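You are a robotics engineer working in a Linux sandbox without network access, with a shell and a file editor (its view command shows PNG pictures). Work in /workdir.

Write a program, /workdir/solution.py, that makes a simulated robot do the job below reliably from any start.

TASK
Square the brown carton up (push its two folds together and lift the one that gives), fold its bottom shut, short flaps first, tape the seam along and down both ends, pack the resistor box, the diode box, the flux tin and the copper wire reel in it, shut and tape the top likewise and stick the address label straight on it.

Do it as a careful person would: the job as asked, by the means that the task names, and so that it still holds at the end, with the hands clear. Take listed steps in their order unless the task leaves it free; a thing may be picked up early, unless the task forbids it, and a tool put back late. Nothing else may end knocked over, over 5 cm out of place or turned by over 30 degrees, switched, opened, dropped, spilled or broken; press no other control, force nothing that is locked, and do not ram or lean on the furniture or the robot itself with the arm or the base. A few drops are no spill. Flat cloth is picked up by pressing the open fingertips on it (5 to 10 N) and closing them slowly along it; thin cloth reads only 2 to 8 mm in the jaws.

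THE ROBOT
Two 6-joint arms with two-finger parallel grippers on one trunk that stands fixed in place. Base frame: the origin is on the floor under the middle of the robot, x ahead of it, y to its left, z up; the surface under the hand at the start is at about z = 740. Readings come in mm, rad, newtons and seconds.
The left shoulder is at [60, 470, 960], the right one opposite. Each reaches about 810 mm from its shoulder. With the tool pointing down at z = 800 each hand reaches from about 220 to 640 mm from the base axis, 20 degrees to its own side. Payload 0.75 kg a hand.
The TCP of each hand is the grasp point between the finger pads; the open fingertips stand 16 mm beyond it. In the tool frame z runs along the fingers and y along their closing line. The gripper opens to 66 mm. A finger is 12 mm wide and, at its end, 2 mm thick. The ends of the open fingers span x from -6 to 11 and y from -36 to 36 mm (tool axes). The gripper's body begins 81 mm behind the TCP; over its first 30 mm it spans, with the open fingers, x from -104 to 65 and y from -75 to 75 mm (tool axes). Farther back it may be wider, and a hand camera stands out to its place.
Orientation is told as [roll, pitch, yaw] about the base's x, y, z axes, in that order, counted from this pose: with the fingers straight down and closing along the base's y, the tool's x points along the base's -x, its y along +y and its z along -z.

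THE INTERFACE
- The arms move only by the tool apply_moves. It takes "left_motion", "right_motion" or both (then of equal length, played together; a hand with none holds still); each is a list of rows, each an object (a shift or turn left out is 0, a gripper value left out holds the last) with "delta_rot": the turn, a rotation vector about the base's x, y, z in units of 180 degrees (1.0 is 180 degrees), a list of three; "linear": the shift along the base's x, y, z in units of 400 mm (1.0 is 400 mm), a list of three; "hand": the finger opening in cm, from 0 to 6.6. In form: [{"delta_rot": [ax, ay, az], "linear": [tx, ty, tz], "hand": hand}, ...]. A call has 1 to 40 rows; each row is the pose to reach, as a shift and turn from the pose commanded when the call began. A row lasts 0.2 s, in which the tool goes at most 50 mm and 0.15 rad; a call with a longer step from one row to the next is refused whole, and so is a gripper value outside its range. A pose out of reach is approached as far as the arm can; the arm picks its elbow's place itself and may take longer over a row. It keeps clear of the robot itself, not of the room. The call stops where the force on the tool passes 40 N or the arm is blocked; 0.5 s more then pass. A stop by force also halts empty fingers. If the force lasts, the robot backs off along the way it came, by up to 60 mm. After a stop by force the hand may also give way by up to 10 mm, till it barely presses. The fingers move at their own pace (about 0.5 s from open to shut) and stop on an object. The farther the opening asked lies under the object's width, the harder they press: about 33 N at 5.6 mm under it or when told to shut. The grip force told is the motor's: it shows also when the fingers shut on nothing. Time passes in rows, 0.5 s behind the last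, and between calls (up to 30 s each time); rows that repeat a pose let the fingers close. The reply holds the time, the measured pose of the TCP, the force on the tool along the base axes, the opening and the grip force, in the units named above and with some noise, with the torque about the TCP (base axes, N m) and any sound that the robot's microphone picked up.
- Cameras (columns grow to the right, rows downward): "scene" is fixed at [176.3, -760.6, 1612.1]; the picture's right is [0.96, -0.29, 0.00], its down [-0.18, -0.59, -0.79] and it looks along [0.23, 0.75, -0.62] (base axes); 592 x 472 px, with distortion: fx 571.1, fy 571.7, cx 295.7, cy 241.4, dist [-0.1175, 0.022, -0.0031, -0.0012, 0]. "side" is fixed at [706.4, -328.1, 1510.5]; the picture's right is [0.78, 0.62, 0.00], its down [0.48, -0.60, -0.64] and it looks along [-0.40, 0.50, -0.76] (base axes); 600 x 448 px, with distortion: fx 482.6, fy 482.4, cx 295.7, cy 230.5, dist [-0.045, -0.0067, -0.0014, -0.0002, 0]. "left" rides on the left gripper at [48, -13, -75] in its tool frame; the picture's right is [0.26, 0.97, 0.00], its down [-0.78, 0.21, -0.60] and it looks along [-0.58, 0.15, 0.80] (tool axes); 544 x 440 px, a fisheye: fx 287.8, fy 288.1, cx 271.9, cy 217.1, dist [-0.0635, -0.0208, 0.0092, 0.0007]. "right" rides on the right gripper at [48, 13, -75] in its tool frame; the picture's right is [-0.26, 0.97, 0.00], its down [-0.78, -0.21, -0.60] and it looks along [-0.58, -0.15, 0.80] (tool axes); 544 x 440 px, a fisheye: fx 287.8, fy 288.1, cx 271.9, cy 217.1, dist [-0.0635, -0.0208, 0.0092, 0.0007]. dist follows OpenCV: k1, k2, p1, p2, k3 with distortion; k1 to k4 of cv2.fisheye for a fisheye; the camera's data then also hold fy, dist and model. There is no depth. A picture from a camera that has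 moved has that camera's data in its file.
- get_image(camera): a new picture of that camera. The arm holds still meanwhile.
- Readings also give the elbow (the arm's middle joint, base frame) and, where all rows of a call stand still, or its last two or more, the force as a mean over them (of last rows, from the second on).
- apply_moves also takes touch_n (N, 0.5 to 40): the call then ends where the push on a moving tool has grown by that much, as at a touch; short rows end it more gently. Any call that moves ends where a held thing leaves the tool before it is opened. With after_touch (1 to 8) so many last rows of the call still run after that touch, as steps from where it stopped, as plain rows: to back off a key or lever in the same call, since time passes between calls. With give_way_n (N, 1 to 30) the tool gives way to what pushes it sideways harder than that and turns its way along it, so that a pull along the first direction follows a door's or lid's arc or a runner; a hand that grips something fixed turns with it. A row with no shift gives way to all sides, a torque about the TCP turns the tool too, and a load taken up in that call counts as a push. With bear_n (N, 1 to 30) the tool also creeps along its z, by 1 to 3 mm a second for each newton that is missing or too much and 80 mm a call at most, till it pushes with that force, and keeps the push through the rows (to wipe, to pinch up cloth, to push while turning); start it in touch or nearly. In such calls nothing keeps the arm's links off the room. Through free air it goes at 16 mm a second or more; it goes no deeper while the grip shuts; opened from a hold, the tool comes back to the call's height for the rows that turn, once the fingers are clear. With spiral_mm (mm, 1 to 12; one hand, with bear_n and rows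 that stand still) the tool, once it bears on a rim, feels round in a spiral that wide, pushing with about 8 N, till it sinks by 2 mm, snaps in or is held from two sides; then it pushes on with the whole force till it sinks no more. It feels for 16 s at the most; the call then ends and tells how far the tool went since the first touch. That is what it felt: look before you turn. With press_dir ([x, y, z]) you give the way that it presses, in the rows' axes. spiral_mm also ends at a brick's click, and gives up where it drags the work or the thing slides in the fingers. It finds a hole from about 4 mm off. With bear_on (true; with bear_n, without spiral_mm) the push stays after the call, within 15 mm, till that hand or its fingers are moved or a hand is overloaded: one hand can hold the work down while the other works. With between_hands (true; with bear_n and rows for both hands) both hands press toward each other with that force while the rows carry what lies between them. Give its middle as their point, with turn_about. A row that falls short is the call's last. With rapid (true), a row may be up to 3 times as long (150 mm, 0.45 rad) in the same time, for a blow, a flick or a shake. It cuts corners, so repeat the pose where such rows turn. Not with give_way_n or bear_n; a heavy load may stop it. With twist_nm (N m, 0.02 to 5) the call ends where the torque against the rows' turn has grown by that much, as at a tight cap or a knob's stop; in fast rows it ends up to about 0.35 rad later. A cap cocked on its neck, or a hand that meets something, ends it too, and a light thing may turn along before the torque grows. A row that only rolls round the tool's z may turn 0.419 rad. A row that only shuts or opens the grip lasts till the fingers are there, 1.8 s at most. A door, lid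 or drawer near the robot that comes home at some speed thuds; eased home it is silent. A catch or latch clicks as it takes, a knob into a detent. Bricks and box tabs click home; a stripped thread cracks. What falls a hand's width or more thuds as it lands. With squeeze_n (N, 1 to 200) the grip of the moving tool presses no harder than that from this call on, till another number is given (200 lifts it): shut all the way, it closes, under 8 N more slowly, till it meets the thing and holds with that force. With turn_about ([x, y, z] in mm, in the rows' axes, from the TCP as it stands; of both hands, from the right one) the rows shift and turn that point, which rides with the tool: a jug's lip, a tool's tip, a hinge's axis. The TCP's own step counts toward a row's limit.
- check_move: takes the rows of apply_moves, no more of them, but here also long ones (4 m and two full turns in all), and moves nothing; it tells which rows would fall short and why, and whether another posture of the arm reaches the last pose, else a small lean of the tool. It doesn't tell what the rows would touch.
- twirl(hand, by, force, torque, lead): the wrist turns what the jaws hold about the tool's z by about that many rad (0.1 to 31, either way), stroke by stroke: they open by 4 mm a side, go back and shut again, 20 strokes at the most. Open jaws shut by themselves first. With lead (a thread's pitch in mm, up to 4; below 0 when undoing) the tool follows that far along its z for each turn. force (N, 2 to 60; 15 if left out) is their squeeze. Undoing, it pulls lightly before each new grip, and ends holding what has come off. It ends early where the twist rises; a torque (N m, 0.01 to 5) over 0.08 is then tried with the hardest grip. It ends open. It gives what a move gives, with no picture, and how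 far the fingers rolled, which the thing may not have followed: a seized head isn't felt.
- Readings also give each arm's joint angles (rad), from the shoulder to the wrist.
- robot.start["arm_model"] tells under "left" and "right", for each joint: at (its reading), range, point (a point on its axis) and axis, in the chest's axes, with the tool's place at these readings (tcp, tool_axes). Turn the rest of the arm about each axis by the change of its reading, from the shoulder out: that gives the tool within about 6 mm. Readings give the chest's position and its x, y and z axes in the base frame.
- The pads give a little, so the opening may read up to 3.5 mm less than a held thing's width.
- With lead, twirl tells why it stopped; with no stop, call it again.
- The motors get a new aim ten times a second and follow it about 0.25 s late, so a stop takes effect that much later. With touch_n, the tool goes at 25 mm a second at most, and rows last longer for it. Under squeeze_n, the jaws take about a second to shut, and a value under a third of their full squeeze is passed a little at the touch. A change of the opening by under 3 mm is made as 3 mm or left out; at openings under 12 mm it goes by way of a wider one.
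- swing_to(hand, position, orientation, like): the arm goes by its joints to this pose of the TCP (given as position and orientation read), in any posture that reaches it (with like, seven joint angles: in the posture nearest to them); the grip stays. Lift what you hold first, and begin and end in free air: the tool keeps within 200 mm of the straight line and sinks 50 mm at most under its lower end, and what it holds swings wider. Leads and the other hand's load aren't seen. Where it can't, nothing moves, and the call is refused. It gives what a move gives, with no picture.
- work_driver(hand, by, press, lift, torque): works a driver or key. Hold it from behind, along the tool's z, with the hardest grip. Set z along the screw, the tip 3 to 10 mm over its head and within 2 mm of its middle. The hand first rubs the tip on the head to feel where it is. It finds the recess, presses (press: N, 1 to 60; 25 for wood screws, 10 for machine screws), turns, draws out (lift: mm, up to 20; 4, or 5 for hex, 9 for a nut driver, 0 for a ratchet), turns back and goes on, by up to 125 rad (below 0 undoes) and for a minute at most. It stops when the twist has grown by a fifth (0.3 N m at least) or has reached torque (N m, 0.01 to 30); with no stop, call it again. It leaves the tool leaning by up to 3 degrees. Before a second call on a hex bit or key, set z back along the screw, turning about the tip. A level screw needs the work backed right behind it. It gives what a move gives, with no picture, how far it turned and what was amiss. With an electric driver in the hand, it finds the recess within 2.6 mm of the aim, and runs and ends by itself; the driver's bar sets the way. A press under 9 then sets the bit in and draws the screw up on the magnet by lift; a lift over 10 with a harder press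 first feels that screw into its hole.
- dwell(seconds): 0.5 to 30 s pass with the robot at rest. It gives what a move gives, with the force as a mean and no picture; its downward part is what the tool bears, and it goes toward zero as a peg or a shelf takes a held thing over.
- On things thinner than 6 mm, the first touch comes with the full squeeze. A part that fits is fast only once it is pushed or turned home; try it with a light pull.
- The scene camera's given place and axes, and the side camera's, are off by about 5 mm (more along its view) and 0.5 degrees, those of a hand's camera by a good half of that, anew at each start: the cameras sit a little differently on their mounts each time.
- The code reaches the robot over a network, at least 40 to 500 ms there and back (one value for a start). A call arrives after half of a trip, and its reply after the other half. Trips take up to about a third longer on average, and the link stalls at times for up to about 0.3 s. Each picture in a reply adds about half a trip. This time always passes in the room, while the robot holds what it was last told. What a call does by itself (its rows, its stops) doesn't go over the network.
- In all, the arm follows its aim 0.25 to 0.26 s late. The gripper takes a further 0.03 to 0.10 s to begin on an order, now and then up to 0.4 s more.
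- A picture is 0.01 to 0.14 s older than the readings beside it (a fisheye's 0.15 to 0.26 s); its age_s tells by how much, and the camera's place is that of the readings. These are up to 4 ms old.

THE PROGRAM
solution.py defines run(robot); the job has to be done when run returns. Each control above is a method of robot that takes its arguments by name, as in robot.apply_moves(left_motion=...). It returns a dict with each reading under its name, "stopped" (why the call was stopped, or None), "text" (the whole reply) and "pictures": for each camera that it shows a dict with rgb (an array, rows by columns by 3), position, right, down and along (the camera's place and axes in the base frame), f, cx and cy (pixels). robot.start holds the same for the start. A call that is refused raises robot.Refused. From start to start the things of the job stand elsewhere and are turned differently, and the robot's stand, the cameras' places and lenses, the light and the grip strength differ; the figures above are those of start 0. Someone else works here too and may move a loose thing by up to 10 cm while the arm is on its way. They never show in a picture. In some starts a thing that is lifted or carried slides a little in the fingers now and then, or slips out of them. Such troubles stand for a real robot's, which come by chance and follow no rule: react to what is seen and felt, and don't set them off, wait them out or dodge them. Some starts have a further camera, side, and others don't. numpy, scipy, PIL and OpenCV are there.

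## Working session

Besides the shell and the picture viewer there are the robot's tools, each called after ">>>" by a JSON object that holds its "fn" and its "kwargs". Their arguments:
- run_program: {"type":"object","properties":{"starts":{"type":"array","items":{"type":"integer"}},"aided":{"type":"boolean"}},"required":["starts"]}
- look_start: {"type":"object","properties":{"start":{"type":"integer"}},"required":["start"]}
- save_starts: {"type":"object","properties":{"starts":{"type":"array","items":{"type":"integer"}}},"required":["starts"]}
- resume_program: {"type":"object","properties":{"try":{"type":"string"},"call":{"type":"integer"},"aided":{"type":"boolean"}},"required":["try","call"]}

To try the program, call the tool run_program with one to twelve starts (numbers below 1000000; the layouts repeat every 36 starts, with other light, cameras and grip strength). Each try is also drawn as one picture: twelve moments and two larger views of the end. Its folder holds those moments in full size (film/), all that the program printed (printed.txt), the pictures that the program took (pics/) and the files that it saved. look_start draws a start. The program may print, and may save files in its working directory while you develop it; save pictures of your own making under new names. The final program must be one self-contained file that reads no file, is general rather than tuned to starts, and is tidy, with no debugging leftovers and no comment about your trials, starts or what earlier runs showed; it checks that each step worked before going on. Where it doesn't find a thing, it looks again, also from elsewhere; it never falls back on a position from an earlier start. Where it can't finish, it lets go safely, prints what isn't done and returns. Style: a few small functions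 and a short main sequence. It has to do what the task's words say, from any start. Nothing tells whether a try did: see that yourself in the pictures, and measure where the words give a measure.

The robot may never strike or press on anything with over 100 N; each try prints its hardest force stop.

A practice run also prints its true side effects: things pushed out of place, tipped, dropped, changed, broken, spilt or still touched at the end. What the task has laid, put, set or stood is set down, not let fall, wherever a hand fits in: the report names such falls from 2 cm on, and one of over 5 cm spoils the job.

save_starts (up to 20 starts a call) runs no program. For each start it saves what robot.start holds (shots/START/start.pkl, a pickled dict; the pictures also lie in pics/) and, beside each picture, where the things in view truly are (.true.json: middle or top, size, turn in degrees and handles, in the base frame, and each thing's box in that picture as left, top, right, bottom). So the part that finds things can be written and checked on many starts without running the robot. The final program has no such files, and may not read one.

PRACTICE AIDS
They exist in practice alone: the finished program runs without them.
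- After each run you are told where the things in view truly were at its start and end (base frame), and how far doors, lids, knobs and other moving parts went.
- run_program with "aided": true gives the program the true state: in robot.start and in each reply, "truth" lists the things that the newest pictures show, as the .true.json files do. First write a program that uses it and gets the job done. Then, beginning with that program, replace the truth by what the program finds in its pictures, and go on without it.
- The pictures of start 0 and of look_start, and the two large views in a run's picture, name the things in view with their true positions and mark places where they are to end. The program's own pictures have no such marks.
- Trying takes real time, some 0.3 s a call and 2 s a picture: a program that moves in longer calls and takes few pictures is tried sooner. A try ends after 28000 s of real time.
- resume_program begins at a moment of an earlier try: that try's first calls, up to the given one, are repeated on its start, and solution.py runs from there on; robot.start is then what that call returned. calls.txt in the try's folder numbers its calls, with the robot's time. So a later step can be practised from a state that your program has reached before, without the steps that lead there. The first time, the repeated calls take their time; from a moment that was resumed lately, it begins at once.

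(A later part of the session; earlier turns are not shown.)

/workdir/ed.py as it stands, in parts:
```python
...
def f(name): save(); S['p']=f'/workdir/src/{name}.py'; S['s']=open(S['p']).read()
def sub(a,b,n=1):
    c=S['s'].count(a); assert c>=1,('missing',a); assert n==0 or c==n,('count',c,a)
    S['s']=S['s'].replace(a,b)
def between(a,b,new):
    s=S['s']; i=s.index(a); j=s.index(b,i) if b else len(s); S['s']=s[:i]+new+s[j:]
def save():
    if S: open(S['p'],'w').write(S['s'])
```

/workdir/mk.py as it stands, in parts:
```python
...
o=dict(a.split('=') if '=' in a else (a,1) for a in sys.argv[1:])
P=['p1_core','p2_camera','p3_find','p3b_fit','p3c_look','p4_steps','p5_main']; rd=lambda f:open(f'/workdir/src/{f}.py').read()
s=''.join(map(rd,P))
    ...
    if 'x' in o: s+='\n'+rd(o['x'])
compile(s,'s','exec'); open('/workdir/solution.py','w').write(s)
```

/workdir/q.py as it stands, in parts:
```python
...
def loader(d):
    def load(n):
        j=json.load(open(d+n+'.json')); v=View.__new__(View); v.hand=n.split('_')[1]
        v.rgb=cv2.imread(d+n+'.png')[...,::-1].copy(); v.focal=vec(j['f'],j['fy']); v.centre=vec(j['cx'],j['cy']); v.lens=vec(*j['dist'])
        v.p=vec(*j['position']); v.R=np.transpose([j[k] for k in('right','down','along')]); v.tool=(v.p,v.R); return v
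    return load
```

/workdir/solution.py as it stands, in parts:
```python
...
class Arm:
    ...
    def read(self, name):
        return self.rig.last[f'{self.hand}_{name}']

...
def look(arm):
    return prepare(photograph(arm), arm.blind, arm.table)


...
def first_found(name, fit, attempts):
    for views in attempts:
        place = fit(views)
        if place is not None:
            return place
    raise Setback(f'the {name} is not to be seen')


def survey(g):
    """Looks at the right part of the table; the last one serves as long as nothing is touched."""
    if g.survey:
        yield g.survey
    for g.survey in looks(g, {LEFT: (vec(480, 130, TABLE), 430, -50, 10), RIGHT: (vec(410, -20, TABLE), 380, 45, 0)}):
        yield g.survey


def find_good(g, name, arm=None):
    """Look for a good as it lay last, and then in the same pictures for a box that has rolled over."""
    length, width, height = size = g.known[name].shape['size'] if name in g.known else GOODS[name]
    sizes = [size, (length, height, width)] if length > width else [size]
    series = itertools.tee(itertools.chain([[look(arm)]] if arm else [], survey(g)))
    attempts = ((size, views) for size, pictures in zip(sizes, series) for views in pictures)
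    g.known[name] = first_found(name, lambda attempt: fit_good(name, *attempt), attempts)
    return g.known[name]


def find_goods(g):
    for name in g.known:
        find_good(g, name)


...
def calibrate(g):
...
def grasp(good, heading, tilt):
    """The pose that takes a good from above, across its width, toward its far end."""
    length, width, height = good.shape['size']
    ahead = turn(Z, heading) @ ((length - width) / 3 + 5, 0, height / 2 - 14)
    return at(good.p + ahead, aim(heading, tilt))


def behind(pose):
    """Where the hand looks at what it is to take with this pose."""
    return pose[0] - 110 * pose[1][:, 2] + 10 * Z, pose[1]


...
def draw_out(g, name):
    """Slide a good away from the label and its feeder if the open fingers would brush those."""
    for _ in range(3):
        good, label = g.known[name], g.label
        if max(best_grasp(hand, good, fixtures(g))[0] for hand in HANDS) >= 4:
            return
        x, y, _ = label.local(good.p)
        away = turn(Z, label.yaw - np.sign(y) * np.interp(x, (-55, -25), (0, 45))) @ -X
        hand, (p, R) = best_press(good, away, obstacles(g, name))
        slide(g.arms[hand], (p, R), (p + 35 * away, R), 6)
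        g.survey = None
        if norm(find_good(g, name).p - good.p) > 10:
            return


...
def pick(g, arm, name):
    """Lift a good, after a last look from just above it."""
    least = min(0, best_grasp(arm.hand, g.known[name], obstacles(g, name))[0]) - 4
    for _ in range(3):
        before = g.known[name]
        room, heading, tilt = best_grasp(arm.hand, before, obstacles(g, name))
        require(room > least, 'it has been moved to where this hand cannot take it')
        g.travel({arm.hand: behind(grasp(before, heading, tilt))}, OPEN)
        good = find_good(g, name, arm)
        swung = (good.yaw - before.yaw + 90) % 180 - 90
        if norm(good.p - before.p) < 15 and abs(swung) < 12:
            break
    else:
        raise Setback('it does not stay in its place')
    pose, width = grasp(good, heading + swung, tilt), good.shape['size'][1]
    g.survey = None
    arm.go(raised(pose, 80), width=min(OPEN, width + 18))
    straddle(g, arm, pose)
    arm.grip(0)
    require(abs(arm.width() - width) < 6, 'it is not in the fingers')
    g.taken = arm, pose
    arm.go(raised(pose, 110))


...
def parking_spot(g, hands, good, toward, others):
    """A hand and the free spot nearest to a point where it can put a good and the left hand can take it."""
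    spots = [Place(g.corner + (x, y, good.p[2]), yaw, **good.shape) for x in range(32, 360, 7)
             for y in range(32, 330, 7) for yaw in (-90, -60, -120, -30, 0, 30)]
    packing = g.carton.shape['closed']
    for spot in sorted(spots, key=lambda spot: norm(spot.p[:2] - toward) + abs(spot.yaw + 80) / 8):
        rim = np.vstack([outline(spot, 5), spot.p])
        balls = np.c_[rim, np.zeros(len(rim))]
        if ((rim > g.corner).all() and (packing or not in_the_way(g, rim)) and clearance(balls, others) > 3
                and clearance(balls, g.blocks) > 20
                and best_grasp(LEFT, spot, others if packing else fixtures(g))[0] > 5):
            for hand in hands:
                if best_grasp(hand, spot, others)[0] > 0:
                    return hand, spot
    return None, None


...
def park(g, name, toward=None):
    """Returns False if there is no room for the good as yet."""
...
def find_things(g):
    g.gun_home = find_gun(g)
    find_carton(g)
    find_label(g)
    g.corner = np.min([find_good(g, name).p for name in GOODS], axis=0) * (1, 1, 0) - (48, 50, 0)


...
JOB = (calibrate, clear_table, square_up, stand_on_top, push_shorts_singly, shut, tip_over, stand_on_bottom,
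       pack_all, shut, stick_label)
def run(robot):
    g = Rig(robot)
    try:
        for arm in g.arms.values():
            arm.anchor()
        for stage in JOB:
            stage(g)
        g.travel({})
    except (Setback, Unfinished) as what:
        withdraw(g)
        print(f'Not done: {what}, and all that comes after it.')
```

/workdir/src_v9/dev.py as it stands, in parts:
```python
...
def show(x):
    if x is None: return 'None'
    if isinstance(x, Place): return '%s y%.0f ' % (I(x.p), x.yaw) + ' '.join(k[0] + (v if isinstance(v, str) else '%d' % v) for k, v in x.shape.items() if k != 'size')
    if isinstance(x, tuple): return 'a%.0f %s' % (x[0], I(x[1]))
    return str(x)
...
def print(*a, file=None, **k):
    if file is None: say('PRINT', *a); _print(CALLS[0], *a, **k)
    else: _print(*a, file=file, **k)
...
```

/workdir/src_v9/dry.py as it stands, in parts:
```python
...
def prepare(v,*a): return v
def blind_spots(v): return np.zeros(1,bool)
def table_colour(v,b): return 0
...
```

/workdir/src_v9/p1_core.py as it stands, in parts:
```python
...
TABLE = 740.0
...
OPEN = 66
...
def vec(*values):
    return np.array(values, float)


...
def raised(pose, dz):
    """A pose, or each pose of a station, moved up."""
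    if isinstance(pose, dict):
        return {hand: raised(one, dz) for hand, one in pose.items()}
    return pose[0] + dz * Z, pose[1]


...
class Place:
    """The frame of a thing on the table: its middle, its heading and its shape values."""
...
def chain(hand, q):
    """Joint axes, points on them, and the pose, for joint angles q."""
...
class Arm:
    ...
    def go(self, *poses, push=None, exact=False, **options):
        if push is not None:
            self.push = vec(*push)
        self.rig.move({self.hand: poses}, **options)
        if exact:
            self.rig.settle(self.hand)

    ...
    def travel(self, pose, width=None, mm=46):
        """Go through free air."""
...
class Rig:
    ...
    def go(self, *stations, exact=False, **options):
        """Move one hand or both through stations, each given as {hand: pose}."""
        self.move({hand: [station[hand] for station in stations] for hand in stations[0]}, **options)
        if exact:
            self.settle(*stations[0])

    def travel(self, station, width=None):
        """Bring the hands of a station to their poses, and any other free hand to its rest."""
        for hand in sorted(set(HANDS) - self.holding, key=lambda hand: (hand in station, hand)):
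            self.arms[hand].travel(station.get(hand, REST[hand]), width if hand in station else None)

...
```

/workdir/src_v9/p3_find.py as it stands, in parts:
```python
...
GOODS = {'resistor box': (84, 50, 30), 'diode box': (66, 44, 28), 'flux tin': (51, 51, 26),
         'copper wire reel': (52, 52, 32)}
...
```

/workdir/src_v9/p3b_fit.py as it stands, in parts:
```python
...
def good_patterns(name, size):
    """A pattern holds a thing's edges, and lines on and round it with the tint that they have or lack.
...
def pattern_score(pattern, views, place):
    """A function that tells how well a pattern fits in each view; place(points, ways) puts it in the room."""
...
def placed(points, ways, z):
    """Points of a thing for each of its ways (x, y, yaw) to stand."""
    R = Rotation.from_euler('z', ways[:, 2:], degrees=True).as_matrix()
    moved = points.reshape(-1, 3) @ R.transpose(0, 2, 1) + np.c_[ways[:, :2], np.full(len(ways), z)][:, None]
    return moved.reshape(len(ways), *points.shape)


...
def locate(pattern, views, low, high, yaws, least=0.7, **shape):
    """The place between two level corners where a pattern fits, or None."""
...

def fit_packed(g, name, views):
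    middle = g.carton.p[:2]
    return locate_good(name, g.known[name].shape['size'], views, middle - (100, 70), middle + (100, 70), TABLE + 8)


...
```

View /workdir/v/a.png

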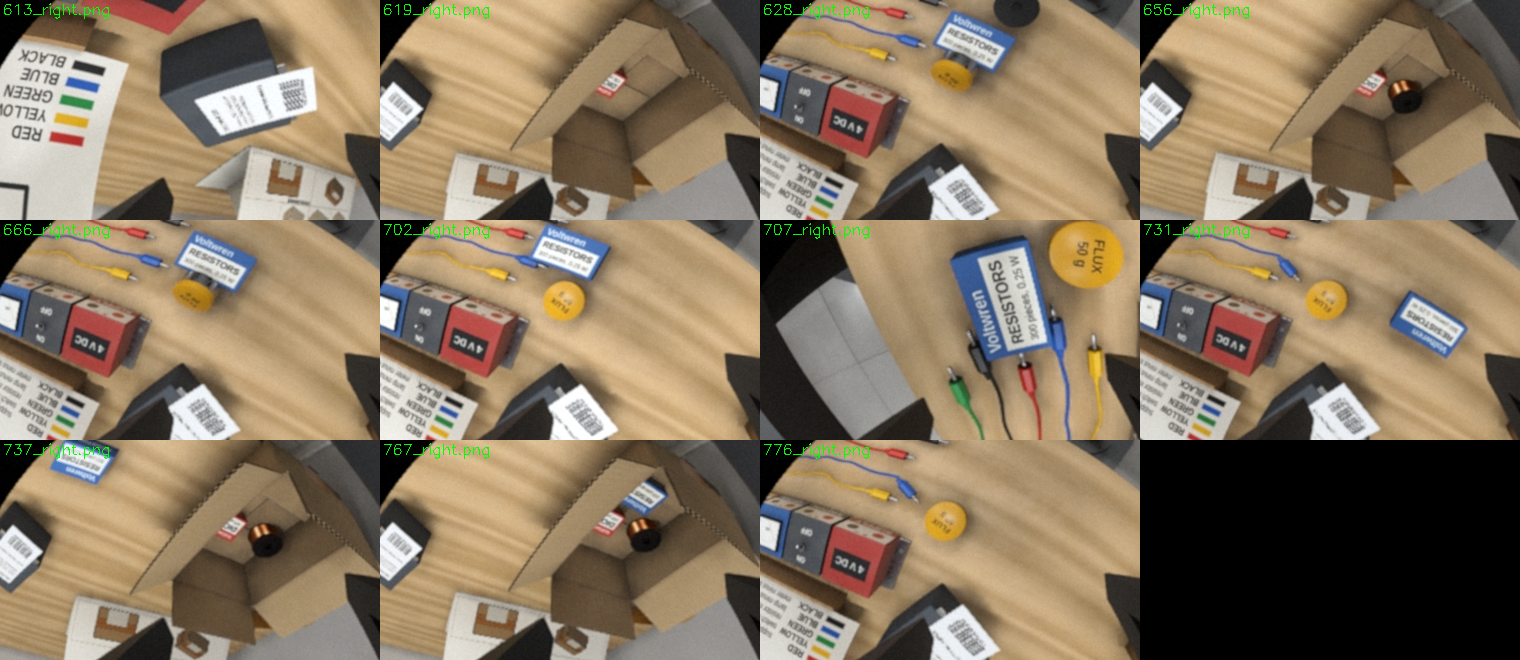

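```bash
cd /workdir && sed -n 1,172p src/p3b_fit.py; cat off.py
```

```text
# ---------------------------------------------------------------- what pictures show

BLURS = (6, 3, 1.5, 0.7)
# Colours as hues() tells them, less the table's, and how much each of the three values may differ.
TINTS = {'blue': ((-0.6, -0.73, -0.3), (0.3, 0.35, 0.8)), 'red': ((0.68, -0.2, -0.65), (0.3, 0.25, 0.8)),
         'yellow': ((0.08, 0.85, 0), (0.2, 0.4, 0.6)), 'orange': ((0.22, 0.5, -0.4), (0.15, 0.3, 0.6)),
         'black': ((-0.18, -0.29, -1.5), (0.2, 0.2, 0.7)), 'pale': ((-0.22, -0.35, 0.2), (0.18, 0.18, 0.6)),
         'maroon': ((0.55, -0.22, -1.3), (0.3, 0.25, 0.9)), 'card': ((0, 0, -0.15), (0.1, 0.15, 0.35)),
         'slit': ((0, 0, -1.2), (0.3, 0.3, 0.6))}


def blurred(image, sigma):
    return cv2.GaussianBlur(np.float32(image), (0, 0), sigma)


def sample(image, pixels):
    """An image's values at pixels; 0 outside it."""
    flat = np.float32(pixels).reshape(-1, 2)
    rows = np.resize(flat, (len(flat) // 1000 + 1, 1000, 2))
    values = cv2.remap(image, rows, None, cv2.INTER_LINEAR).reshape(-1, *image.shape[2:])
    return values[:len(flat)].reshape(pixels.shape[:-1] + image.shape[2:])


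def hues(view):
    """How red, how yellow and how bright each pixel is."""
    red, green, blue = cv2.split(np.log(blurred(view.rgb, 0.7) + 8))
    return np.dstack([red - green, green - blue, green])


def blind_spots(views):
    """Where a hand's pictures never show anything but its own black fingers and their rim."""
    brightest = np.max([cv2.blur(view.rgb[..., 1], (3, 3)) for view in views], axis=0)
    dark = brightest < 0.45 * np.sort(brightest, axis=None)[-30000]
    return cv2.dilate(np.uint8(dark), np.ones((7, 7))) > 0


def table_colour(views, blind):
    spots = np.mgrid[300:640:10, -130:580:10, TABLE:TABLE + 1].reshape(3, -1).T
    found = np.vstack([sample(hues(view) * ~blind[..., None], view.pixels(spots)) for view in views])
    return np.median(found[found[:, 2] > 3], axis=0)


def prepare(view, blind, table):
    """Give a view its edges, from much blurred to sharp: their strength at twice their angle, and 1 if not blind."""
    view.blind, view.hues = blind, hues(view) - np.float32(table)
    dx, dy = (cv2.Sobel(view.hues, -1, *order) for order in ((1, 0), (0, 1)))
    power = (dx * dx + dy * dy).sum(2)
    usual = blurred(power, 3) + 8 * np.median(power[~blind])
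    edges = np.dstack([(dy * dy - dx * dx).sum(2), -2 * (dx * dy).sum(2), usual]) * (~blind / usual)[..., None]
    view.edges = [blurred(edges, sigma) for sigma in BLURS]
    return view


def tint_maps(view, tint, wanted):
    """How much each pixel has a tint, or lacks it, from much blurred to sharp."""
    middle, spread = TINTS[tint]
    like = np.exp(-norm((view.hues - middle) / spread) ** 4 / 4)
    return [blurred((like if wanted else 1 - like) * ~view.blind, sigma) for sigma in BLURS]


def on_edges(view, pieces, level):
    """For each piece of a line: how well it lies on an edge that runs its way, whether it is in view, its length."""
    ends = view.pixels(pieces)
    run, middle = (ends[..., 1, :] - ends[..., 0, :]) @ (1, 1j) + 0.01, (ends[..., 0, :] + ends[..., 1, :]) / 2
    found = sample(view.edges[level], middle)
    return (found[..., :2] @ (1, -1j) * run / run.conj()).real, found[..., 2], abs(run)


# ---------------------------------------------------------------- patterns, and where they fit

def strokes(ends, count=8):
    """Lines cut into short pieces, all given by their ends."""
    ends = np.reshape(ends, (-1, 2, 3))
    points = np.linspace(ends[:, 0], ends[:, 1], count + 1)
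    return np.stack([points[:-1], points[1:]], axis=2).reshape(-1, 2, 3)


def rectangle(x, y, z, half_x, half_y):
    corners = (x, y, z) + vec((-1, -1, 0), (1, -1, 0), (1, 1, 0), (-1, 1, 0)) * (half_x, half_y, 0)
    return strokes(np.stack([corners, np.roll(corners, 1, axis=0)], axis=1), 6)


def circle(x, y, z, radius, first=0, last=360, count=24):
    angles = np.linspace(first, last, count + 1)
    points = (x, y, z) + radius * np.c_[cos(angles), sin(angles), 0 * angles]
    return np.stack([points[:-1], points[1:]], axis=1)


def good_patterns(name, size):
    """A pattern holds a thing's edges, and lines on and round it with the tint that they have or lack.

    Each comes with the score that it has to reach. A box that has fallen may show a side or its bottom.
    """
    (x, y, z), tint = vec(*size) / 2, dict(zip(GOODS, ('blue', 'red', 'yellow', 'black')))[name]
    if x == y:
        disc = [circle(0, 0, z, x)], [(circle(0, 0, z, x - 5), tint, True), (circle(0, 0, z, x + 6), tint, False)]
        return [(disc, 0.7)]
    if y < z:
        rims = [(rectangle(0, 0, z, x - 3, y - 3), tint, True), (rectangle(0, 0, z, x + 8, y + 8), tint, False)]
        return [(([rectangle(0, 0, z, x, y)], rims), 1.3)]
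    top = ([rectangle(0, 0, z, x, y), rectangle(0, -0.24 * y, z, x - 3, 0.62 * y)],
           [(rectangle(0, 0, z, x - 1.5, y - 1.5), tint, True), (rectangle(x / 2, 0.7 * y, z, x / 3, 2), tint, True),
            (rectangle(0, -0.24 * y, z, x - 7, 0.4 * y), 'pale', True)])
    bottom = ([rectangle(0, 0, z, x, y)],
              [(rectangle(0, 0, z, x - 4, y - 4), tint, True), (rectangle(0, 0, z, x / 2, y / 4), tint, True),
               (rectangle(0, 0, z, x + 8, y + 8), tint, False)])
    return [(top, 0.7), (bottom, 1.1)]


LABEL = ([rectangle(0, 0, 0, 57, 38)],
         [(rectangle(0, 0, 0, 52, 33), 'pale', True), (rectangle(0, 0, 0, 62, 43), 'pale', False)])
SLITS = strokes([(-125, 35, 3), (-53, 35, 3), (53, 35, 3), (125, 35, 3)])
FLAT = ([rectangle(0, 0, 3, 127, 187), SLITS],
        [(SLITS, 'slit', True), (np.vstack([SLITS + 10 * Y, SLITS - 10 * Y, SLITS * (0.35, 1, 1)]), 'card', True)])
# The tape gun from above: its handle, the roll on its hub, and the roller.
ROLLER = vec(142.5, -51.5, 0)
GUN = ([rectangle(-89, -18, 15, 64, 11), circle(39, 9.5, 25, 36), circle(39, 9.5, 25, 53),
        circle(*ROLLER + 27 * Z, 11)],
       [(rectangle(-89, -18, 18, 59, 6), 'red', True), (circle(39, 9.5, 25, 30), 'red', True),
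        (circle(39, 9.5, 25, 45), 'orange', True)])
# The gun when it has fallen on its face: the plate hides most of the roll.
UPSET_GUN = ([rectangle(-89, 18, 15, 64, 11), circle(39, -9.5, 23, 53, -160, -20, 10),
              strokes([(-36, 33, 29), (-36, -23, 29)])],
             [(rectangle(-95, 18, 18, 53, 6), 'red', True), (circle(39, -9.5, 23, 45, -140, -40, 8), 'orange', True),
              (circle(39, 15, 29, 15), 'red', False)])
# The gun from below, as the hand that holds it sees it: the end of its plate, the handle and the roll.
HELD_GUN = ([strokes([(-36.3, -33, -29), (-36.3, 23, -29), (-36.3, -33, -25.5), (-36.3, 23, -25.5),
                      (-36.3, 23, -29), (0, 23, -29), (-152, -25, -10), (-152, -11, -10),
                      (-145, -7.2, -11), (-45, -7.2, -11), (-145, -28.8, -11), (-45, -28.8, -11)]),
             circle(39, 9.5, 26, 53, 125, 188, 8), circle(39, 9.5, -23, 53.3, 90, 135, 4)],
            [(rectangle(-96, -18, -13, 51, 7), 'maroon', True), (circle(39, 9.5, 18, 53, 120, 165, 4), 'orange', True),
             (strokes([(-147, -3, -13), (-45, -3, -13), (-157, -25, -10), (-157, -11, -10)]), 'maroon', False)])


def tipped_gun(pitch):
    """The gun when it has fallen onto the rim of its roll: the upper sides of its handle, roll and plate."""
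    def put(pieces):
        return (pieces - (39, 9.5, 0)) @ (turn(Y, -pitch) @ turn(X, -90)).T + 39 * X

    def handle(half_x, half_z):
        return put(rectangle(-89, 0, 29, half_x, half_z) @ turn(X, 90).T)

    rim, plate = circle(39, 9.5, 25, 53, pitch - 170, pitch - 10, 10), strokes([(-36, -33, -29), (100, -53, -29)])
    return ([handle(64, 15), put(rim), put(plate)],
            [(handle(55, 6), 'red', True), (put(circle(39, 9.5, 12, 53, -140, -70, 6)), 'orange', True)])


def pattern_score(pattern, views, place):
    """A function that tells how well a pattern fits in each view; place(points, ways) puts it in the room."""
    pieces, patches = np.vstack(pattern[0]), pattern[1]
    maps = [[tint_maps(view, *patch[1:]) for patch in patches] for view in views]

    def score(ways, level):
        edges, spots, rows = place(pieces, ways), [place(patch[0].mean(1), ways) for patch in patches], []
        for view, tints in zip(views, maps):
            found, in_view, _ = np.mean(on_edges(view, edges, level), axis=-1)
            colours = [sample(tint[level], view.pixels(points)).mean(1) for tint, points in zip(tints, spots)]
            rows.append(np.prod(colours, axis=0) ** (1 / len(colours)) * (0.3 + found / (in_view + 0.1)))
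        return np.array(rows)
    return score


def best_of(score, ways, level, count):
    scores = np.hstack([score(some, level).sum(0) for some in np.array_split(ways, len(ways) // 500 + 1)])
    return ways[np.argsort(-scores)[:count]]


def search(score, ways, step, rounds):
    """Improve the best ways by trying others round each; a round gives the sharpness and how many are kept."""
    rng = np.random.default_rng(0)
# offline helpers: from off import *
import sys,pickle,glob,time,numpy as np
np.set_printoptions(precision=1,suppress=True,linewidth=170)
for f in ('p1_core','p2_camera','p3_find','p3b_fit'): exec(compile(open(f'/workdir/src/{f}.py').read(),f,'exec'))
def log(run): return pickle.load(open(glob.glob(f'/workdir/runs/{run}/log.pkl')[0],'rb'))
def view(r):
    v=View(r['hand'],r['q'],r['picture']).correct(r['offsets'],r['mount']); v.rec=r; return v
def rich(x):
    if isinstance(x,tuple) and len(x)==4 and isinstance(x[0],str): return Place(x[1],x[2],**x[3])
    if isinstance(x,dict): return {k:rich(v) for k,v in x.items()}
    return x
def mont(ims,cols,name='a',scale=1):
    ims=[cv2.resize(np.ascontiguousarray(i),None,fx=scale,fy=scale,interpolation=cv2.INTER_AREA if scale<1 else cv2.INTER_CUBIC) if scale!=1 else i for i in ims]
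    while len(ims)%cols: ims.append(0*ims[0])
    cv2.imwrite(f'/workdir/v/{name}.png',np.vstack([np.hstack(ims[i:i+cols]) for i in range(0,len(ims),cols)])[...,::-1])
def line(im,v,a,b,col=(0,255,0),s=1):
    P=v.pixels(np.linspace(a,b,12)); cv2.polylines(im,[np.int32(((P+.5)*s-.5)*16)],False,col,1,cv2.LINE_AA,4)
def ortho(v,G,z,hx,hy,s=1):
    u,w=np.meshgrid(np.arange(-hx,hx,1/s)+.5/s,np.arange(hy,-hy,-1/s)-.5/s)
    return sample(v.rgb,v.pixels(G.p+np.stack([u,w,0*u+z],-1)@G.R.T)).copy()
import types,os
RUNS=[d.split('/')[-1] for d in sorted(glob.glob('/workdir/runs/0[89]*')+glob.glob('/workdir/runs/1*')) if os.path.exists(d+'/log.pkl') and open(d+'/dev.txt').read(400).count('STAGE 0') and d.split('/')[-1]>='085']
def blinds(L):
    B={}
    for h in HANDS:
        vs=[view(e['views'][0]) for e in L[:20] if e['views'][0]['hand']==h]; b=blind_spots(vs)
        B[h]=b,table_colour(vs,b)
    return B
def prep(e,B):
    vs=[view(r) for r in e['views']]
    for v in vs: prepare(v,*B[v.hand])
    g=types.SimpleNamespace(**rich(e.get('prior',{}))); return g,vs
def sh(x):
    if x is None: return 'None'
    if isinstance(x,tuple): return 'a%.0f %s'%(x[0],x[1])
    return '%s y%.0f '%(x.p.round().astype(int),x.yaw)+' '.join(k[0]+(v[:2] if isinstance(v,str) else '%d'%v) for k,v in x.shape.items() if k not in('size','closed','tilt'))
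def draw(im,v,pieces,col,s=1):
    for P in v.pixels(pieces): cv2.polylines(im,[np.int32(((P+.5)*s-.5)*16)],False,col,1,cv2.LINE_AA,4)
def drawbox(im,v,box,col,s=1):
    pl=carton_plates(box.shape); pc=in_sight(box.local(v.p),strokes(edges_of(pl)),pl); draw(im,v,box.p+pc@box.R.T,col,s)
def big(v,s): return cv2.resize(v.rgb,None,fx=s,fy=s,interpolation=cv2.INTER_CUBIC)
```

```bash
cd /workdir && rm -rf src_v10 && cp -r src src_v10 && grep -n "    def travel" -A34 src/p1_core.py | head -60; head -22 src/p1_core.py; python3 - <<'E'
from ed import *
f('p3b_fit')
sub('''def fit_packed(g, name, views):''','''def fit_propped(name, views):
    """A box that has come down with an end or a side on something else, or None."""
    (edges, patches), least = good_patterns(name, GOODS[name])[0]
    for R in (turn(axis, angle) for axis in (Y, X) for angle in (28, -28)):
        pattern = [pieces @ R.T for pieces in edges], [(pieces @ R.T, *tint) for pieces, *tint in patches]
        low = 230, -200, TABLE + abs(R[2]) @ GOODS[name] / 2
        if box := locate(pattern, views, low, (720, 420), range(-180, 180, 20), least, size=GOODS[name]):
            return box


def fit_packed(g, name, views):''')
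save()
E
cat > t_prop.py <<'E'
from q import *
import multiprocessing as mp
d='runs/155_start4190/pics/'; L=loader(d)
B={}
for h,ns in (('right',['007','010','014','018','022','026','030','036','040']),('left',['045','049','052','056','060','064','068','073','077','082','086','092'])):
    vs=[L(f'{n}_{h}') for n in ns]; b=blind_spots(vs); B[h]=b,table_colour(vs,b)
def one(a):
    n,name=a
    v=L(n); prepare(v,*B[v.hand]); out=[]; t=time.time()
    (edges, patches), least = good_patterns(name, GOODS[name])[0]
    for ax,an in ((Y,0),(Y,28),(Y,-28),(X,28),(X,-28)):
        R=turn(ax,an)
        pattern = [p @ R.T for p in edges], [(p @ R.T, *tint) for p, *tint in patches]
        low = 230, -200, TABLE + abs(R[2]) @ GOODS[name] / 2
        b=locate(pattern,[v],low,(720,420),range(-180,180,20),0,size=GOODS[name])
        s=pattern_score(pattern,[v],lambda p,w:placed(p,w,low[2]))(vec(*b.p[:2],b.yaw)[None],3).max()
        out.append('%.2f %s %4.0f'%(s,b.p.round().astype(int),b.yaw))
    return n,name[:5],' | '.join(out),round(time.time()-t)
J=[(n,'diode box') for n in ['162_right','192_left','194_right','198_left','200_right','205_left','207_right','214_left','216_right']]
with mp.Pool(8) as P:
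    for r in P.map(one,J): print(*r)
E
OMP_NUM_THREADS=1 python3 t_prop.py; python3 --version
```

```text
348:    def travel(self, pose, width=None, mm=46):
349-        """Go through free air."""
350-        self.push = np.zeros(3)
351-        goal = inverse(self.hand, pose, self.q[4])
352-        if abs(goal - self.q).max() > 0.001 or width and abs(width - self.width()) > 3:
353-            path = joint_path(route(self.gauge(), self.q, goal), 0.13)
354-            self.go(*[forward(self.hand, q) for q in path], width=width, mm=mm, rad=0.14)
355-
356-
357-class Rig:
358-    """Both arms, the newest readings and what is known of the things on the table."""
359-
360-    def __init__(self, robot):
361-        self.robot, self.last = robot, dict(robot.start)
362-        self.arms = {hand: Arm(self, hand) for hand in HANDS}
363-        self.left, self.right = self.arms.values()
364-        self.carton = self.seen = self.survey = self.label = self.taken = self.corner = None
365-        self.gun = self.gun_home = self.grip = None
366-        self.known, self.holding, self.sounds, self.berth = {}, set(), '', 0
367-
368-    @property
369-    def blocks(self):
370-        return [block_of(self.carton)] if self.carton else []
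371-
372-    def call(self, name, **arguments):
373-        try:
374-            self.last.update(getattr(self.robot, name)(**arguments))
375-        except self.robot.Refused as refusal:
376-            raise Setback(f'{name} was refused: {refusal}') from None
377-        self.sounds += ''.join(line for line in self.last['text'].split('\n') if 'heard' in line)
378-
379-    def wait(self, seconds):
380-        self.call('dwell', seconds=seconds)
381-
382-    def move(self, paths, width=None, mm=30, rad=0.11, hold=0):
--
420:    def travel(self, station, width=None):
421-        """Bring the hands of a station to their poses, and any other free hand to its rest."""
422-        for hand in sorted(set(HANDS) - self.holding, key=lambda hand: (hand in station, hand)):
423-            self.arms[hand].travel(station.get(hand, REST[hand]), width if hand in station else None)
424-
425-    def settle(self, *hands):
426-        """Work off what friction has left of the way, in free air."""
427-        for allowed in (1.5, 1.8, 2.3, 3, 4, 5):
428-            errors = {hand: self.arms[hand].error() for hand in hands}
429-            off = [hand for hand, e in errors.items() if max(norm(e[:3]), norm(e[3:]) / 1.6) > allowed]
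430-            if not off:
431-                return
432-            for hand in off:
433-                self.arms[hand].learn()
434-            self.move({hand: [self.arms[hand].goal] for hand in off}, hold=1)
"""Square up, pack, tape and label a carton with two arms and their hand cameras.

Lengths are in mm, forces in N, joint angles in rad and all other angles in degrees.
A pose is a pair (position of the TCP, rotation matrix of the tool) in the base frame.
"""
import contextlib
import itertools

import cv2
import numpy as np
from scipy.spatial.transform import Rotation

HANDS = LEFT, RIGHT = 'left', 'right'
X, Y, Z = np.eye(3)
TABLE = 740.0
DOWN = np.diag([-1.0, 1.0, -1.0])
TIP = np.array([0.0, 0.0, 16.0])
OPEN = 66


class Setback(Exception):
    """A move was stopped or a check failed; the step may be tried again."""
162_right diode 1.06 [403  79 754]  -96 | 0.82 [400  74 768]  -93 | 0.85 [399  59 768] -101 | 0.88 [409  75 763]  -98 | 0.76 [396  77 763]  -97 42
192_left diode 0.42 [540 -68 754]   82 | 0.45 [528 -58 768]  -35 | 0.38 [529 -51 768]   80 | 0.37 [516 -66 763]   51 | 0.46 [538 -59 763]   93 41
194_right diode 0.49 [ 508 -164  754]   88 | 0.92 [504 -57 768]  -29 | 0.66 [499 -64 768]  147 | 0.51 [496 -64 763]  144 | 0.48 [499 -60 763]  -33 42
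198_left diode 0.20 [ 504 -200  754]  -88 | 0.17 [ 495 -174  768]  -71 | 0.23 [ 499 -187  768] -122 | 0.18 [ 505 -200  763]  -89 | 0.30 [ 496 -202  763]  -88 42
200_right diode 0.53 [ 523 -153  754]  -91 | 0.83 [507 -57 768]  -28 | 0.71 [502 -64 768]  150 | 0.57 [503 -65 763]  142 | 0.49 [506 -58 763]  -37 42
205_left diode 0.49 [ 553 -169  754]  -90 | 0.53 [531 -45 768]  -31 | 0.54 [524 -49 768]   80 | 0.45 [ 556 -172  763]  -86 | 0.49 [531 -57 763]  -17 42
207_right diode 0.36 [ 514 -165  754]   92 | 0.73 [498 -56 768]  -27 | 0.59 [497 -59 768]  155 | 0.41 [489 -63 763]  145 | 0.36 [ 469 -170  763] -122 41
214_left diode 0.43 [539 -67 754]   83 | 0.46 [529 -58 768]  -35 | 0.38 [529 -51 768]   82 | 0.39 [515 -66 763]   53 | 0.47 [536 -59 763]   92 42
216_right diode 0.49 [ 508 -164  754]   88 | 0.92 [504 -57 768]  -29 | 0.67 [500 -64 768]  149 | 0.53 [496 -64 763]  144 | 0.49 [499 -60 763]  -33 10
Python 3.13.15
```

```bash
cd /workdir && sed -n 382,412p src/p1_core.py; grep -n "self.q = \|arm.q = \|\.q, .* = " src/p1_core.py; python3 - <<'E'
from ed import *
f('p3c_look')
between('def find_good(g, name, arm=None):','def find_goods(g):','''def find_good(g, name, arm=None):
    """Look for a good as it lay last, and then in the same pictures for a box that has rolled over or is propped up."""
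    length, width, height = size = g.known[name].shape['size'] if name in g.known else GOODS[name]
    lies = [(fit_good, size)]
    if length > width:
        lies += [(fit_good, (length, height, width)), (fit_propped, GOODS[name])]
    series = itertools.tee(itertools.chain([[look(arm)]] if arm else [], survey(g)), len(lies))
    fits = (fit(name, size, views) for (fit, size), pictures in zip(lies, series) for views in pictures)
    g.known[name] = first_found(name, lambda place: place, fits)
    return g.known[name]


''')
save()
f('p3b_fit')
between('def fit_propped(name, views):','def fit_packed(g, name, views):','''def fit_propped(name, size, views):
    """A box that has come down with an end or a side on something else, or None."""
    (edges, patches), least = good_patterns(name, size)[0]
    for R in (turn(axis, angle) for axis in (Y, X) for angle in (28, -28)):
        pattern = [pieces @ R.T for pieces in edges], [(pieces @ R.T, *tint) for pieces, *tint in patches]
        low = 230, -200, TABLE + abs(R[2]) @ size / 2
        box = locate(pattern, views, low, (720, 420), range(-180, 180, 20), least, size=size)
        if box:
            return box


''')
save()
f('p4_steps')
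sub('''        g.travel({arm.hand: behind(grasp(before, heading, tilt))}, OPEN)
        good = find_good(g, name, arm)
''','''        lookout = {arm.hand: behind(grasp(before, heading, tilt))}
        g.travel(lookout, OPEN)
        good = find_good(g, name, arm)
''')
sub('''    g.survey = None
    arm.go(raised(pose, 80), width=min(OPEN, width + 18))
''','''    g.survey = None
    g.travel(lookout)
    arm.go(raised(pose, 80), width=min(OPEN, width + 18))
''')
sub('''    spots = [Place(g.corner + (x, y, good.p[2]), yaw, **good.shape) for x in range(32, 360, 7)
''','''    z = TABLE + good.shape['size'][2] / 2
    spots = [Place(g.corner + (x, y, z), yaw, **good.shape) for x in range(32, 360, 7)
''')
save()
E
python3 mk.py final; diff final_v10.py solution.py; awk 'length>120' solution.py
```

```text
    def move(self, paths, width=None, mm=30, rad=0.11, hold=0):
        """Lead hands through their lists of poses together, at mm and rad a row."""
        arms = [self.arms[hand] for hand in paths]
        rows = [[arm.told for arm in arms]]
        for goals in zip(*paths.values()):
            legs = [(arm.goal, goal) for arm, goal in zip(arms, goals)]
            count = max(steps_between(*leg, mm, rad) for leg in legs)
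            for i in range(1, count + 1):
                jumps = list(zip(rows[-1], [arm.order(blend(*leg, i / count)) for arm, leg in zip(arms, legs)]))
                parts = max(steps_between(*jump, 48, 0.145) for jump in jumps)
                rows += [[blend(*jump, k / parts) for jump in jumps] for k in range(1, parts + 1)]
        rows = rows[1:] + rows[-1:] * hold
        for i in range(0, len(rows), 40):
            self.send(arms, rows[i:i + 40], width if isinstance(width, dict) else dict.fromkeys(paths, width))

    def send(self, arms, rows, widths):
        motions = {}
        for arm, poses in zip(arms, zip(*rows)):
            jaws = {} if widths[arm.hand] is None else {'hand': widths[arm.hand] / 10}
            motions[f'{arm.hand}_motion'] = [
                dict(linear=list((p - arm.told[0]) / 400), **jaws,
                     delta_rot=list(turn_between(arm.told[1], R) / np.pi)) for p, R in poses]
            arm.told = poses[-1]
        try:
            self.call('apply_moves', **motions)
            if self.last['stopped'] or 'out of reach' in self.last['text']:
                raise Setback(self.last['stopped'] or 'a pose was out of reach')
        except Setback:
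            for arm in self.arms.values():
                arm.anchor()
            raise
236:        self.goal, self.q, self.told = self.pose(), self.joints(), self.reading()
270:        self.q, self.goal, load = q, pose, weight_torques(self.hand, q)
296:        self.q, self.heading = inverse(self.hand, pose, bend), np.zeros(6)
839a840,850
> def fit_propped(name, size, views):
>     """A box that has come down with an end or a side on something else, or None."""
>     (edges, patches), least = good_patterns(name, size)[0]
>     for R in (turn(axis, angle) for axis in (Y, X) for angle in (28, -28)):
>         pattern = [pieces @ R.T for pieces in edges], [(pieces @ R.T, *tint) for pieces, *tint in patches]
>         low = 230, -200, TABLE + abs(R[2]) @ size / 2
>         box = locate(pattern, views, low, (720, 420), range(-180, 180, 20), least, size=size)
>         if box:
>             return box
> 
> 
1032c1043
<     """Look for a good as it lay last, and then in the same pictures for a box that has rolled over."""
---
>     """Look for a good as it lay last, and then in the same pictures for a box that has rolled over or is propped up."""
1034,1037c1045,1050
<     sizes = [size, (length, height, width)] if length > width else [size]
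<     series = itertools.tee(itertools.chain([[look(arm)]] if arm else [], survey(g)))
<     attempts = ((size, views) for size, pictures in zip(sizes, series) for views in pictures)
<     g.known[name] = first_found(name, lambda attempt: fit_good(name, *attempt), attempts)
---
>     lies = [(fit_good, size)]
>     if length > width:
>         lies += [(fit_good, (length, height, width)), (fit_propped, GOODS[name])]
>     series = itertools.tee(itertools.chain([[look(arm)]] if arm else [], survey(g)), len(lies))
>     fits = (fit(name, size, views) for (fit, size), pictures in zip(lies, series) for views in pictures)
>     g.known[name] = first_found(name, lambda place: place, fits)
1276c1289,1290
<         g.travel({arm.hand: behind(grasp(before, heading, tilt))}, OPEN)
---
>         lookout = {arm.hand: behind(grasp(before, heading, tilt))}
>         g.travel(lookout, OPEN)
1284a1299
>     g.travel(lookout)
1333c1348,1349
<     spots = [Place(g.corner + (x, y, good.p[2]), yaw, **good.shape) for x in range(32, 360, 7)
---
>     z = TABLE + good.shape['size'][2] / 2
>     spots = [Place(g.corner + (x, y, z), yaw, **good.shape) for x in range(32, 360, 7)
```

```bash
cd /workdir && cp solution.py final_v11.py && python3 - <<'E'
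s=open('/workdir/final_v11.py').read()
s=s.replace("        for stage in JOB:\n            stage(g)\n","        for stage in JOB[:2]:\n            stage(g)\n        print({k:(v.p.round(),round(v.yaw)) for k,v in g.known.items()})\n")
open('/workdir/solution.py','w').write(s)
E
```

```text
(no output)
```

>>> {"fn": "run_program", "kwargs": {"starts": [4190], "aided": false}}

```text
start 4190: the program ran to its end; ended at 338 s after 164 calls; force stops 0; side effects: none; picture: runs/156_start4190/film.png
truly, at the start (base frame, mm): resistor box middle [314.0, 34.0, 755.0], turned -155.0 degrees; brown carton inside top [334.0, 362.0, 818.0], turned -82.0 degrees; diode box middle [443.0, 73.0, 754.0], turned -96.0 degrees; flux tin middle [428.0, -26.0, 753.0], turned 62.0 degrees; copper wire reel middle [306.0, -54.0, 756.0], turned 167.0 degrees; address label middle [555.0, 65.0, 815.0], turned -79.0 degrees; brown carton left bottom flap middle [289.0, 391.0, 748.0], turned to 0.0 degrees (shut 90.0, open 0.0); brown carton left wall middle [373.0, 403.0, 748.0], turned to 2.0 degrees (shut 90.0, open 0.0); brown carton front bottom flap middle [290.0, 355.0, 742.0], turned to 0.0 degrees (shut 90.0, open 0.0); brown carton left top flap middle [457.0, 415.0, 748.0], turned to 0.0 degrees (shut 90.0, open 0.0); red tape gun middle [424.0, 594.0, 769.0], turned -4.0 degrees; brown carton front top flap middle [466.0, 380.0, 742.0], turned to 0.0 degrees (shut 90.0, open 0.0); wiring chart middle [687.0, -340.0, 894.0], turned -90.0 degrees; brown carton back bottom flap middle [311.0, 207.0, 751.0], turned to 0.0 degrees (shut 90.0, open 0.0); brown carton back wall middle [399.0, 219.0, 751.0], turned to 178.0 degrees (shut 90.0, open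 0.0); brown carton back top flap middle [487.0, 232.0, 751.0], turned to 0.0 degrees (shut 90.0, open 0.0)
truly, at the end (base frame, mm): resistor box middle [330.0, 5.0, 755.0], turned -1.0 degrees; brown carton inside top [334.0, 362.0, 818.0], turned -82.0 degrees; diode box middle [506.0, -66.0, 754.0], turned -31.0 degrees; flux tin middle [428.0, -26.0, 753.0], turned 62.0 degrees; copper wire reel middle [306.0, -54.0, 756.0], turned 167.0 degrees; address label middle [555.0, 65.0, 815.0], turned -79.0 degrees; green banana plug middle [298.0, -175.0, 746.0], turned 90.0 degrees; red banana plug middle [360.0, -177.0, 746.0], turned 90.0 degrees; black banana plug middle [329.0, -142.0, 746.0], turned 90.0 degrees; brown carton left wall middle [373.0, 403.0, 748.0], turned to 2.0 degrees (shut 90.0, open 0.0); yellow banana plug middle [422.0, -173.0, 746.0], turned 90.0 degrees; brown carton left bottom flap middle [289.0, 391.0, 748.0], turned to 0.0 degrees (shut 90.0, open 0.0); blue banana plug middle [391.0, -139.0, 746.0], turned 90.0 degrees; brown carton front bottom flap middle [290.0, 355.0, 742.0], turned to 0.0 degrees (shut 90.0, open 0.0); brown carton left top flap middle [457.0, 415.0, 748.0], turned to 0.0 degrees (shut 90.0, open 0.0); brown carton front top flap middle [466.0, 380.0, 742.0], turned to 0.0 degrees (shut 90.0, open 0.0)
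truly, parts that move: brown carton left bottom flap turns from 90 (shut) to 0 (open) degrees: 0 at the start, 0 to 0 on the way, 0 at the end; brown carton left wall turns from 90 (shut) to 0 (open) degrees: 2 at the start, 2 to 2 on the way, 2 at the end; brown carton front bottom flap turns from 90 (shut) to 0 (open) degrees: 0 at the start, 0 to 0 on the way, 0 at the end; brown carton left top flap turns from 90 (shut) to 0 (open) degrees: 0 at the start, 0 to 0 on the way, 0 at the end; brown carton front top flap turns from 90 (shut) to 0 (open) degrees: 0 at the start, 0 to 0 on the way, 0 at the end; brown carton back bottom flap turns from 90 (shut) to 0 (open) degrees: 0 at the start, 0 to 0 on the way, 0 at the end; brown carton back wall turns from 90 (shut) to 0 (open) degrees: 178 at the start, 178 to 178 on the way, 178 at the end; brown carton back top flap turns from 90 (shut) to 0 (open) degrees: 0 at the start, 0 to 0 on the way, 0 at the end
{'resistor box': (array([327.,   4., 755.]), 0), 'diode box': (array([501., -65., 754.]), -30), 'flux tin': (array([422., -26., 753.]), 0), 'copper wire reel': (array([303., -54., 756.]), 0)}
```

```bash
cd /workdir && python3 - <<'E'
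s=open('/workdir/final_v11.py').read()
s=s.replace("        for stage in JOB:\n            stage(g)\n","""        show = lambda: print({k:(v.p.round(),round(v.yaw)) for k,v in g.known.items()})
        calibrate(g)
        find_things(g)
        show()
        print(park(g, 'diode box'))
        show()
""")
open('/workdir/solution.py','w').write(s)
E
```

```text
(no output)
```

>>> {"fn": "resume_program", "kwargs": {"try": "155_start4190", "call": 158, "aided": false}}

```text
start 4190: the program ran to its end; ended at 715 s after 174 calls; force stops 0; side effects: none; picture: runs/157_start4190/film.png
truly, at the start (base frame, mm): resistor box middle [314.0, 34.0, 755.0], turned -155.0 degrees; brown carton inside top [334.0, 362.0, 818.0], turned -82.0 degrees; diode box middle [443.0, 73.0, 754.0], turned -96.0 degrees; flux tin middle [428.0, -26.0, 753.0], turned 62.0 degrees; copper wire reel middle [306.0, -54.0, 756.0], turned 167.0 degrees; address label middle [555.0, 65.0, 815.0], turned -79.0 degrees; brown carton left bottom flap middle [289.0, 391.0, 748.0], turned to 0.0 degrees (shut 90.0, open 0.0); brown carton left wall middle [373.0, 403.0, 748.0], turned to 2.0 degrees (shut 90.0, open 0.0); brown carton front bottom flap middle [290.0, 355.0, 742.0], turned to 0.0 degrees (shut 90.0, open 0.0); brown carton left top flap middle [457.0, 415.0, 748.0], turned to 0.0 degrees (shut 90.0, open 0.0); red tape gun middle [424.0, 594.0, 769.0], turned -4.0 degrees; brown carton front top flap middle [466.0, 380.0, 742.0], turned to 0.0 degrees (shut 90.0, open 0.0); wiring chart middle [687.0, -340.0, 894.0], turned -90.0 degrees; brown carton back bottom flap middle [311.0, 207.0, 751.0], turned to 0.0 degrees (shut 90.0, open 0.0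); brown carton back wall middle [399.0, 219.0, 751.0], turned to 178.0 degrees (shut 90.0, open 0.0); brown carton back top flap middle [487.0, 232.0, 751.0], turned to 0.0 degrees (shut 90.0, open 0.0)
truly, at the end (base frame, mm): resistor box middle [593.0, 193.0, 755.0], turned -91.0 degrees; brown carton inside top [334.0, 363.0, 818.0], turned -82.0 degrees; diode box middle [387.0, -75.0, 754.0], turned -92.0 degrees; flux tin middle [459.0, -67.0, 753.0], turned 63.0 degrees; copper wire reel middle [306.0, -54.0, 756.0], turned 167.0 degrees; address label middle [555.0, 65.0, 815.0], turned -79.0 degrees; green banana plug middle [298.0, -175.0, 746.0], turned 90.0 degrees; red banana plug middle [360.0, -177.0, 746.0], turned 90.0 degrees; black banana plug middle [329.0, -142.0, 746.0], turned 90.0 degrees; brown carton left wall middle [373.0, 404.0, 748.0], turned to 2.0 degrees (shut 90.0, open 0.0); yellow banana plug middle [422.0, -173.0, 746.0], turned 90.0 degrees; brown carton left bottom flap middle [289.0, 392.0, 748.0], turned to 0.0 degrees (shut 90.0, open 0.0); blue banana plug middle [391.0, -139.0, 746.0], turned 90.0 degrees; brown carton front bottom flap middle [290.0, 357.0, 742.0], turned to 0.0 degrees (shut 90.0, open 0.0); brown carton left top flap middle [457.0, 415.0, 748.0], turned to 0.0 degrees (shut 90.0, open 0.0); brown carton front top flap middle [466.0, 381.0, 742.0], turned to 0.0 degrees (shut 90.0, open 0.0)
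truly, parts that move: brown carton left bottom flap turns from 90 (shut) to 0 (open) degrees: 0 at the start, 0 to 0 on the way, 0 at the end; brown carton left wall turns from 90 (shut) to 0 (open) degrees: 2 at the start, 2 to 2 on the way, 2 at the end; brown carton front bottom flap turns from 90 (shut) to 0 (open) degrees: 0 at the start, 0 to 0 on the way, 0 at the end; brown carton left top flap turns from 90 (shut) to 0 (open) degrees: 0 at the start, 0 to 0 on the way, 0 at the end; brown carton front top flap turns from 90 (shut) to 0 (open) degrees: 0 at the start, 0 to 0 on the way, 0 at the end; brown carton back bottom flap turns from 90 (shut) to 0 (open) degrees: 0 at the start, 0 to 0 on the way, 0 at the end; brown carton back wall turns from 90 (shut) to 0 (open) degrees: 178 at the start, 178 to 178 on the way, 178 at the end; brown carton back top flap turns from 90 (shut) to 0 (open) degrees: 0 at the start, 0 to 0 on the way, 0 at the end
{'resistor box': (array([585., 195., 755.]), -91), 'diode box': (array([506., -63., 768.]), -28), 'flux tin': (array([453., -64., 753.]), 0), 'copper wire reel': (array([301., -53., 756.]), 0)}
True
{'resistor box': (array([587., 195., 755.]), -91), 'diode box': (array([382., -75., 754.]), -91), 'flux tin': (array([453., -65., 753.]), 0), 'copper wire reel': (array([301., -53., 756.]), 0)}
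```

```bash
cd /workdir && python3 mk.py final && cmp solution.py final_v11.py && echo same && python3 -m pyflakes solution.py; tail -18 solution.py
```

```text
same

# ---------------------------------------------------------------- the job

JOB = (calibrate, clear_table, square_up, stand_on_top, push_shorts_singly, shut, tip_over, stand_on_bottom,
       pack_all, shut, stick_label)


def run(robot):
    g = Rig(robot)
    try:
        for arm in g.arms.values():
            arm.anchor()
        for stage in JOB:
            stage(g)
        g.travel({})
    except (Setback, Unfinished) as what:
        withdraw(g)
        print(f'Not done: {what}, and all that comes after it.')
python3.13: No module named pyflakes
```

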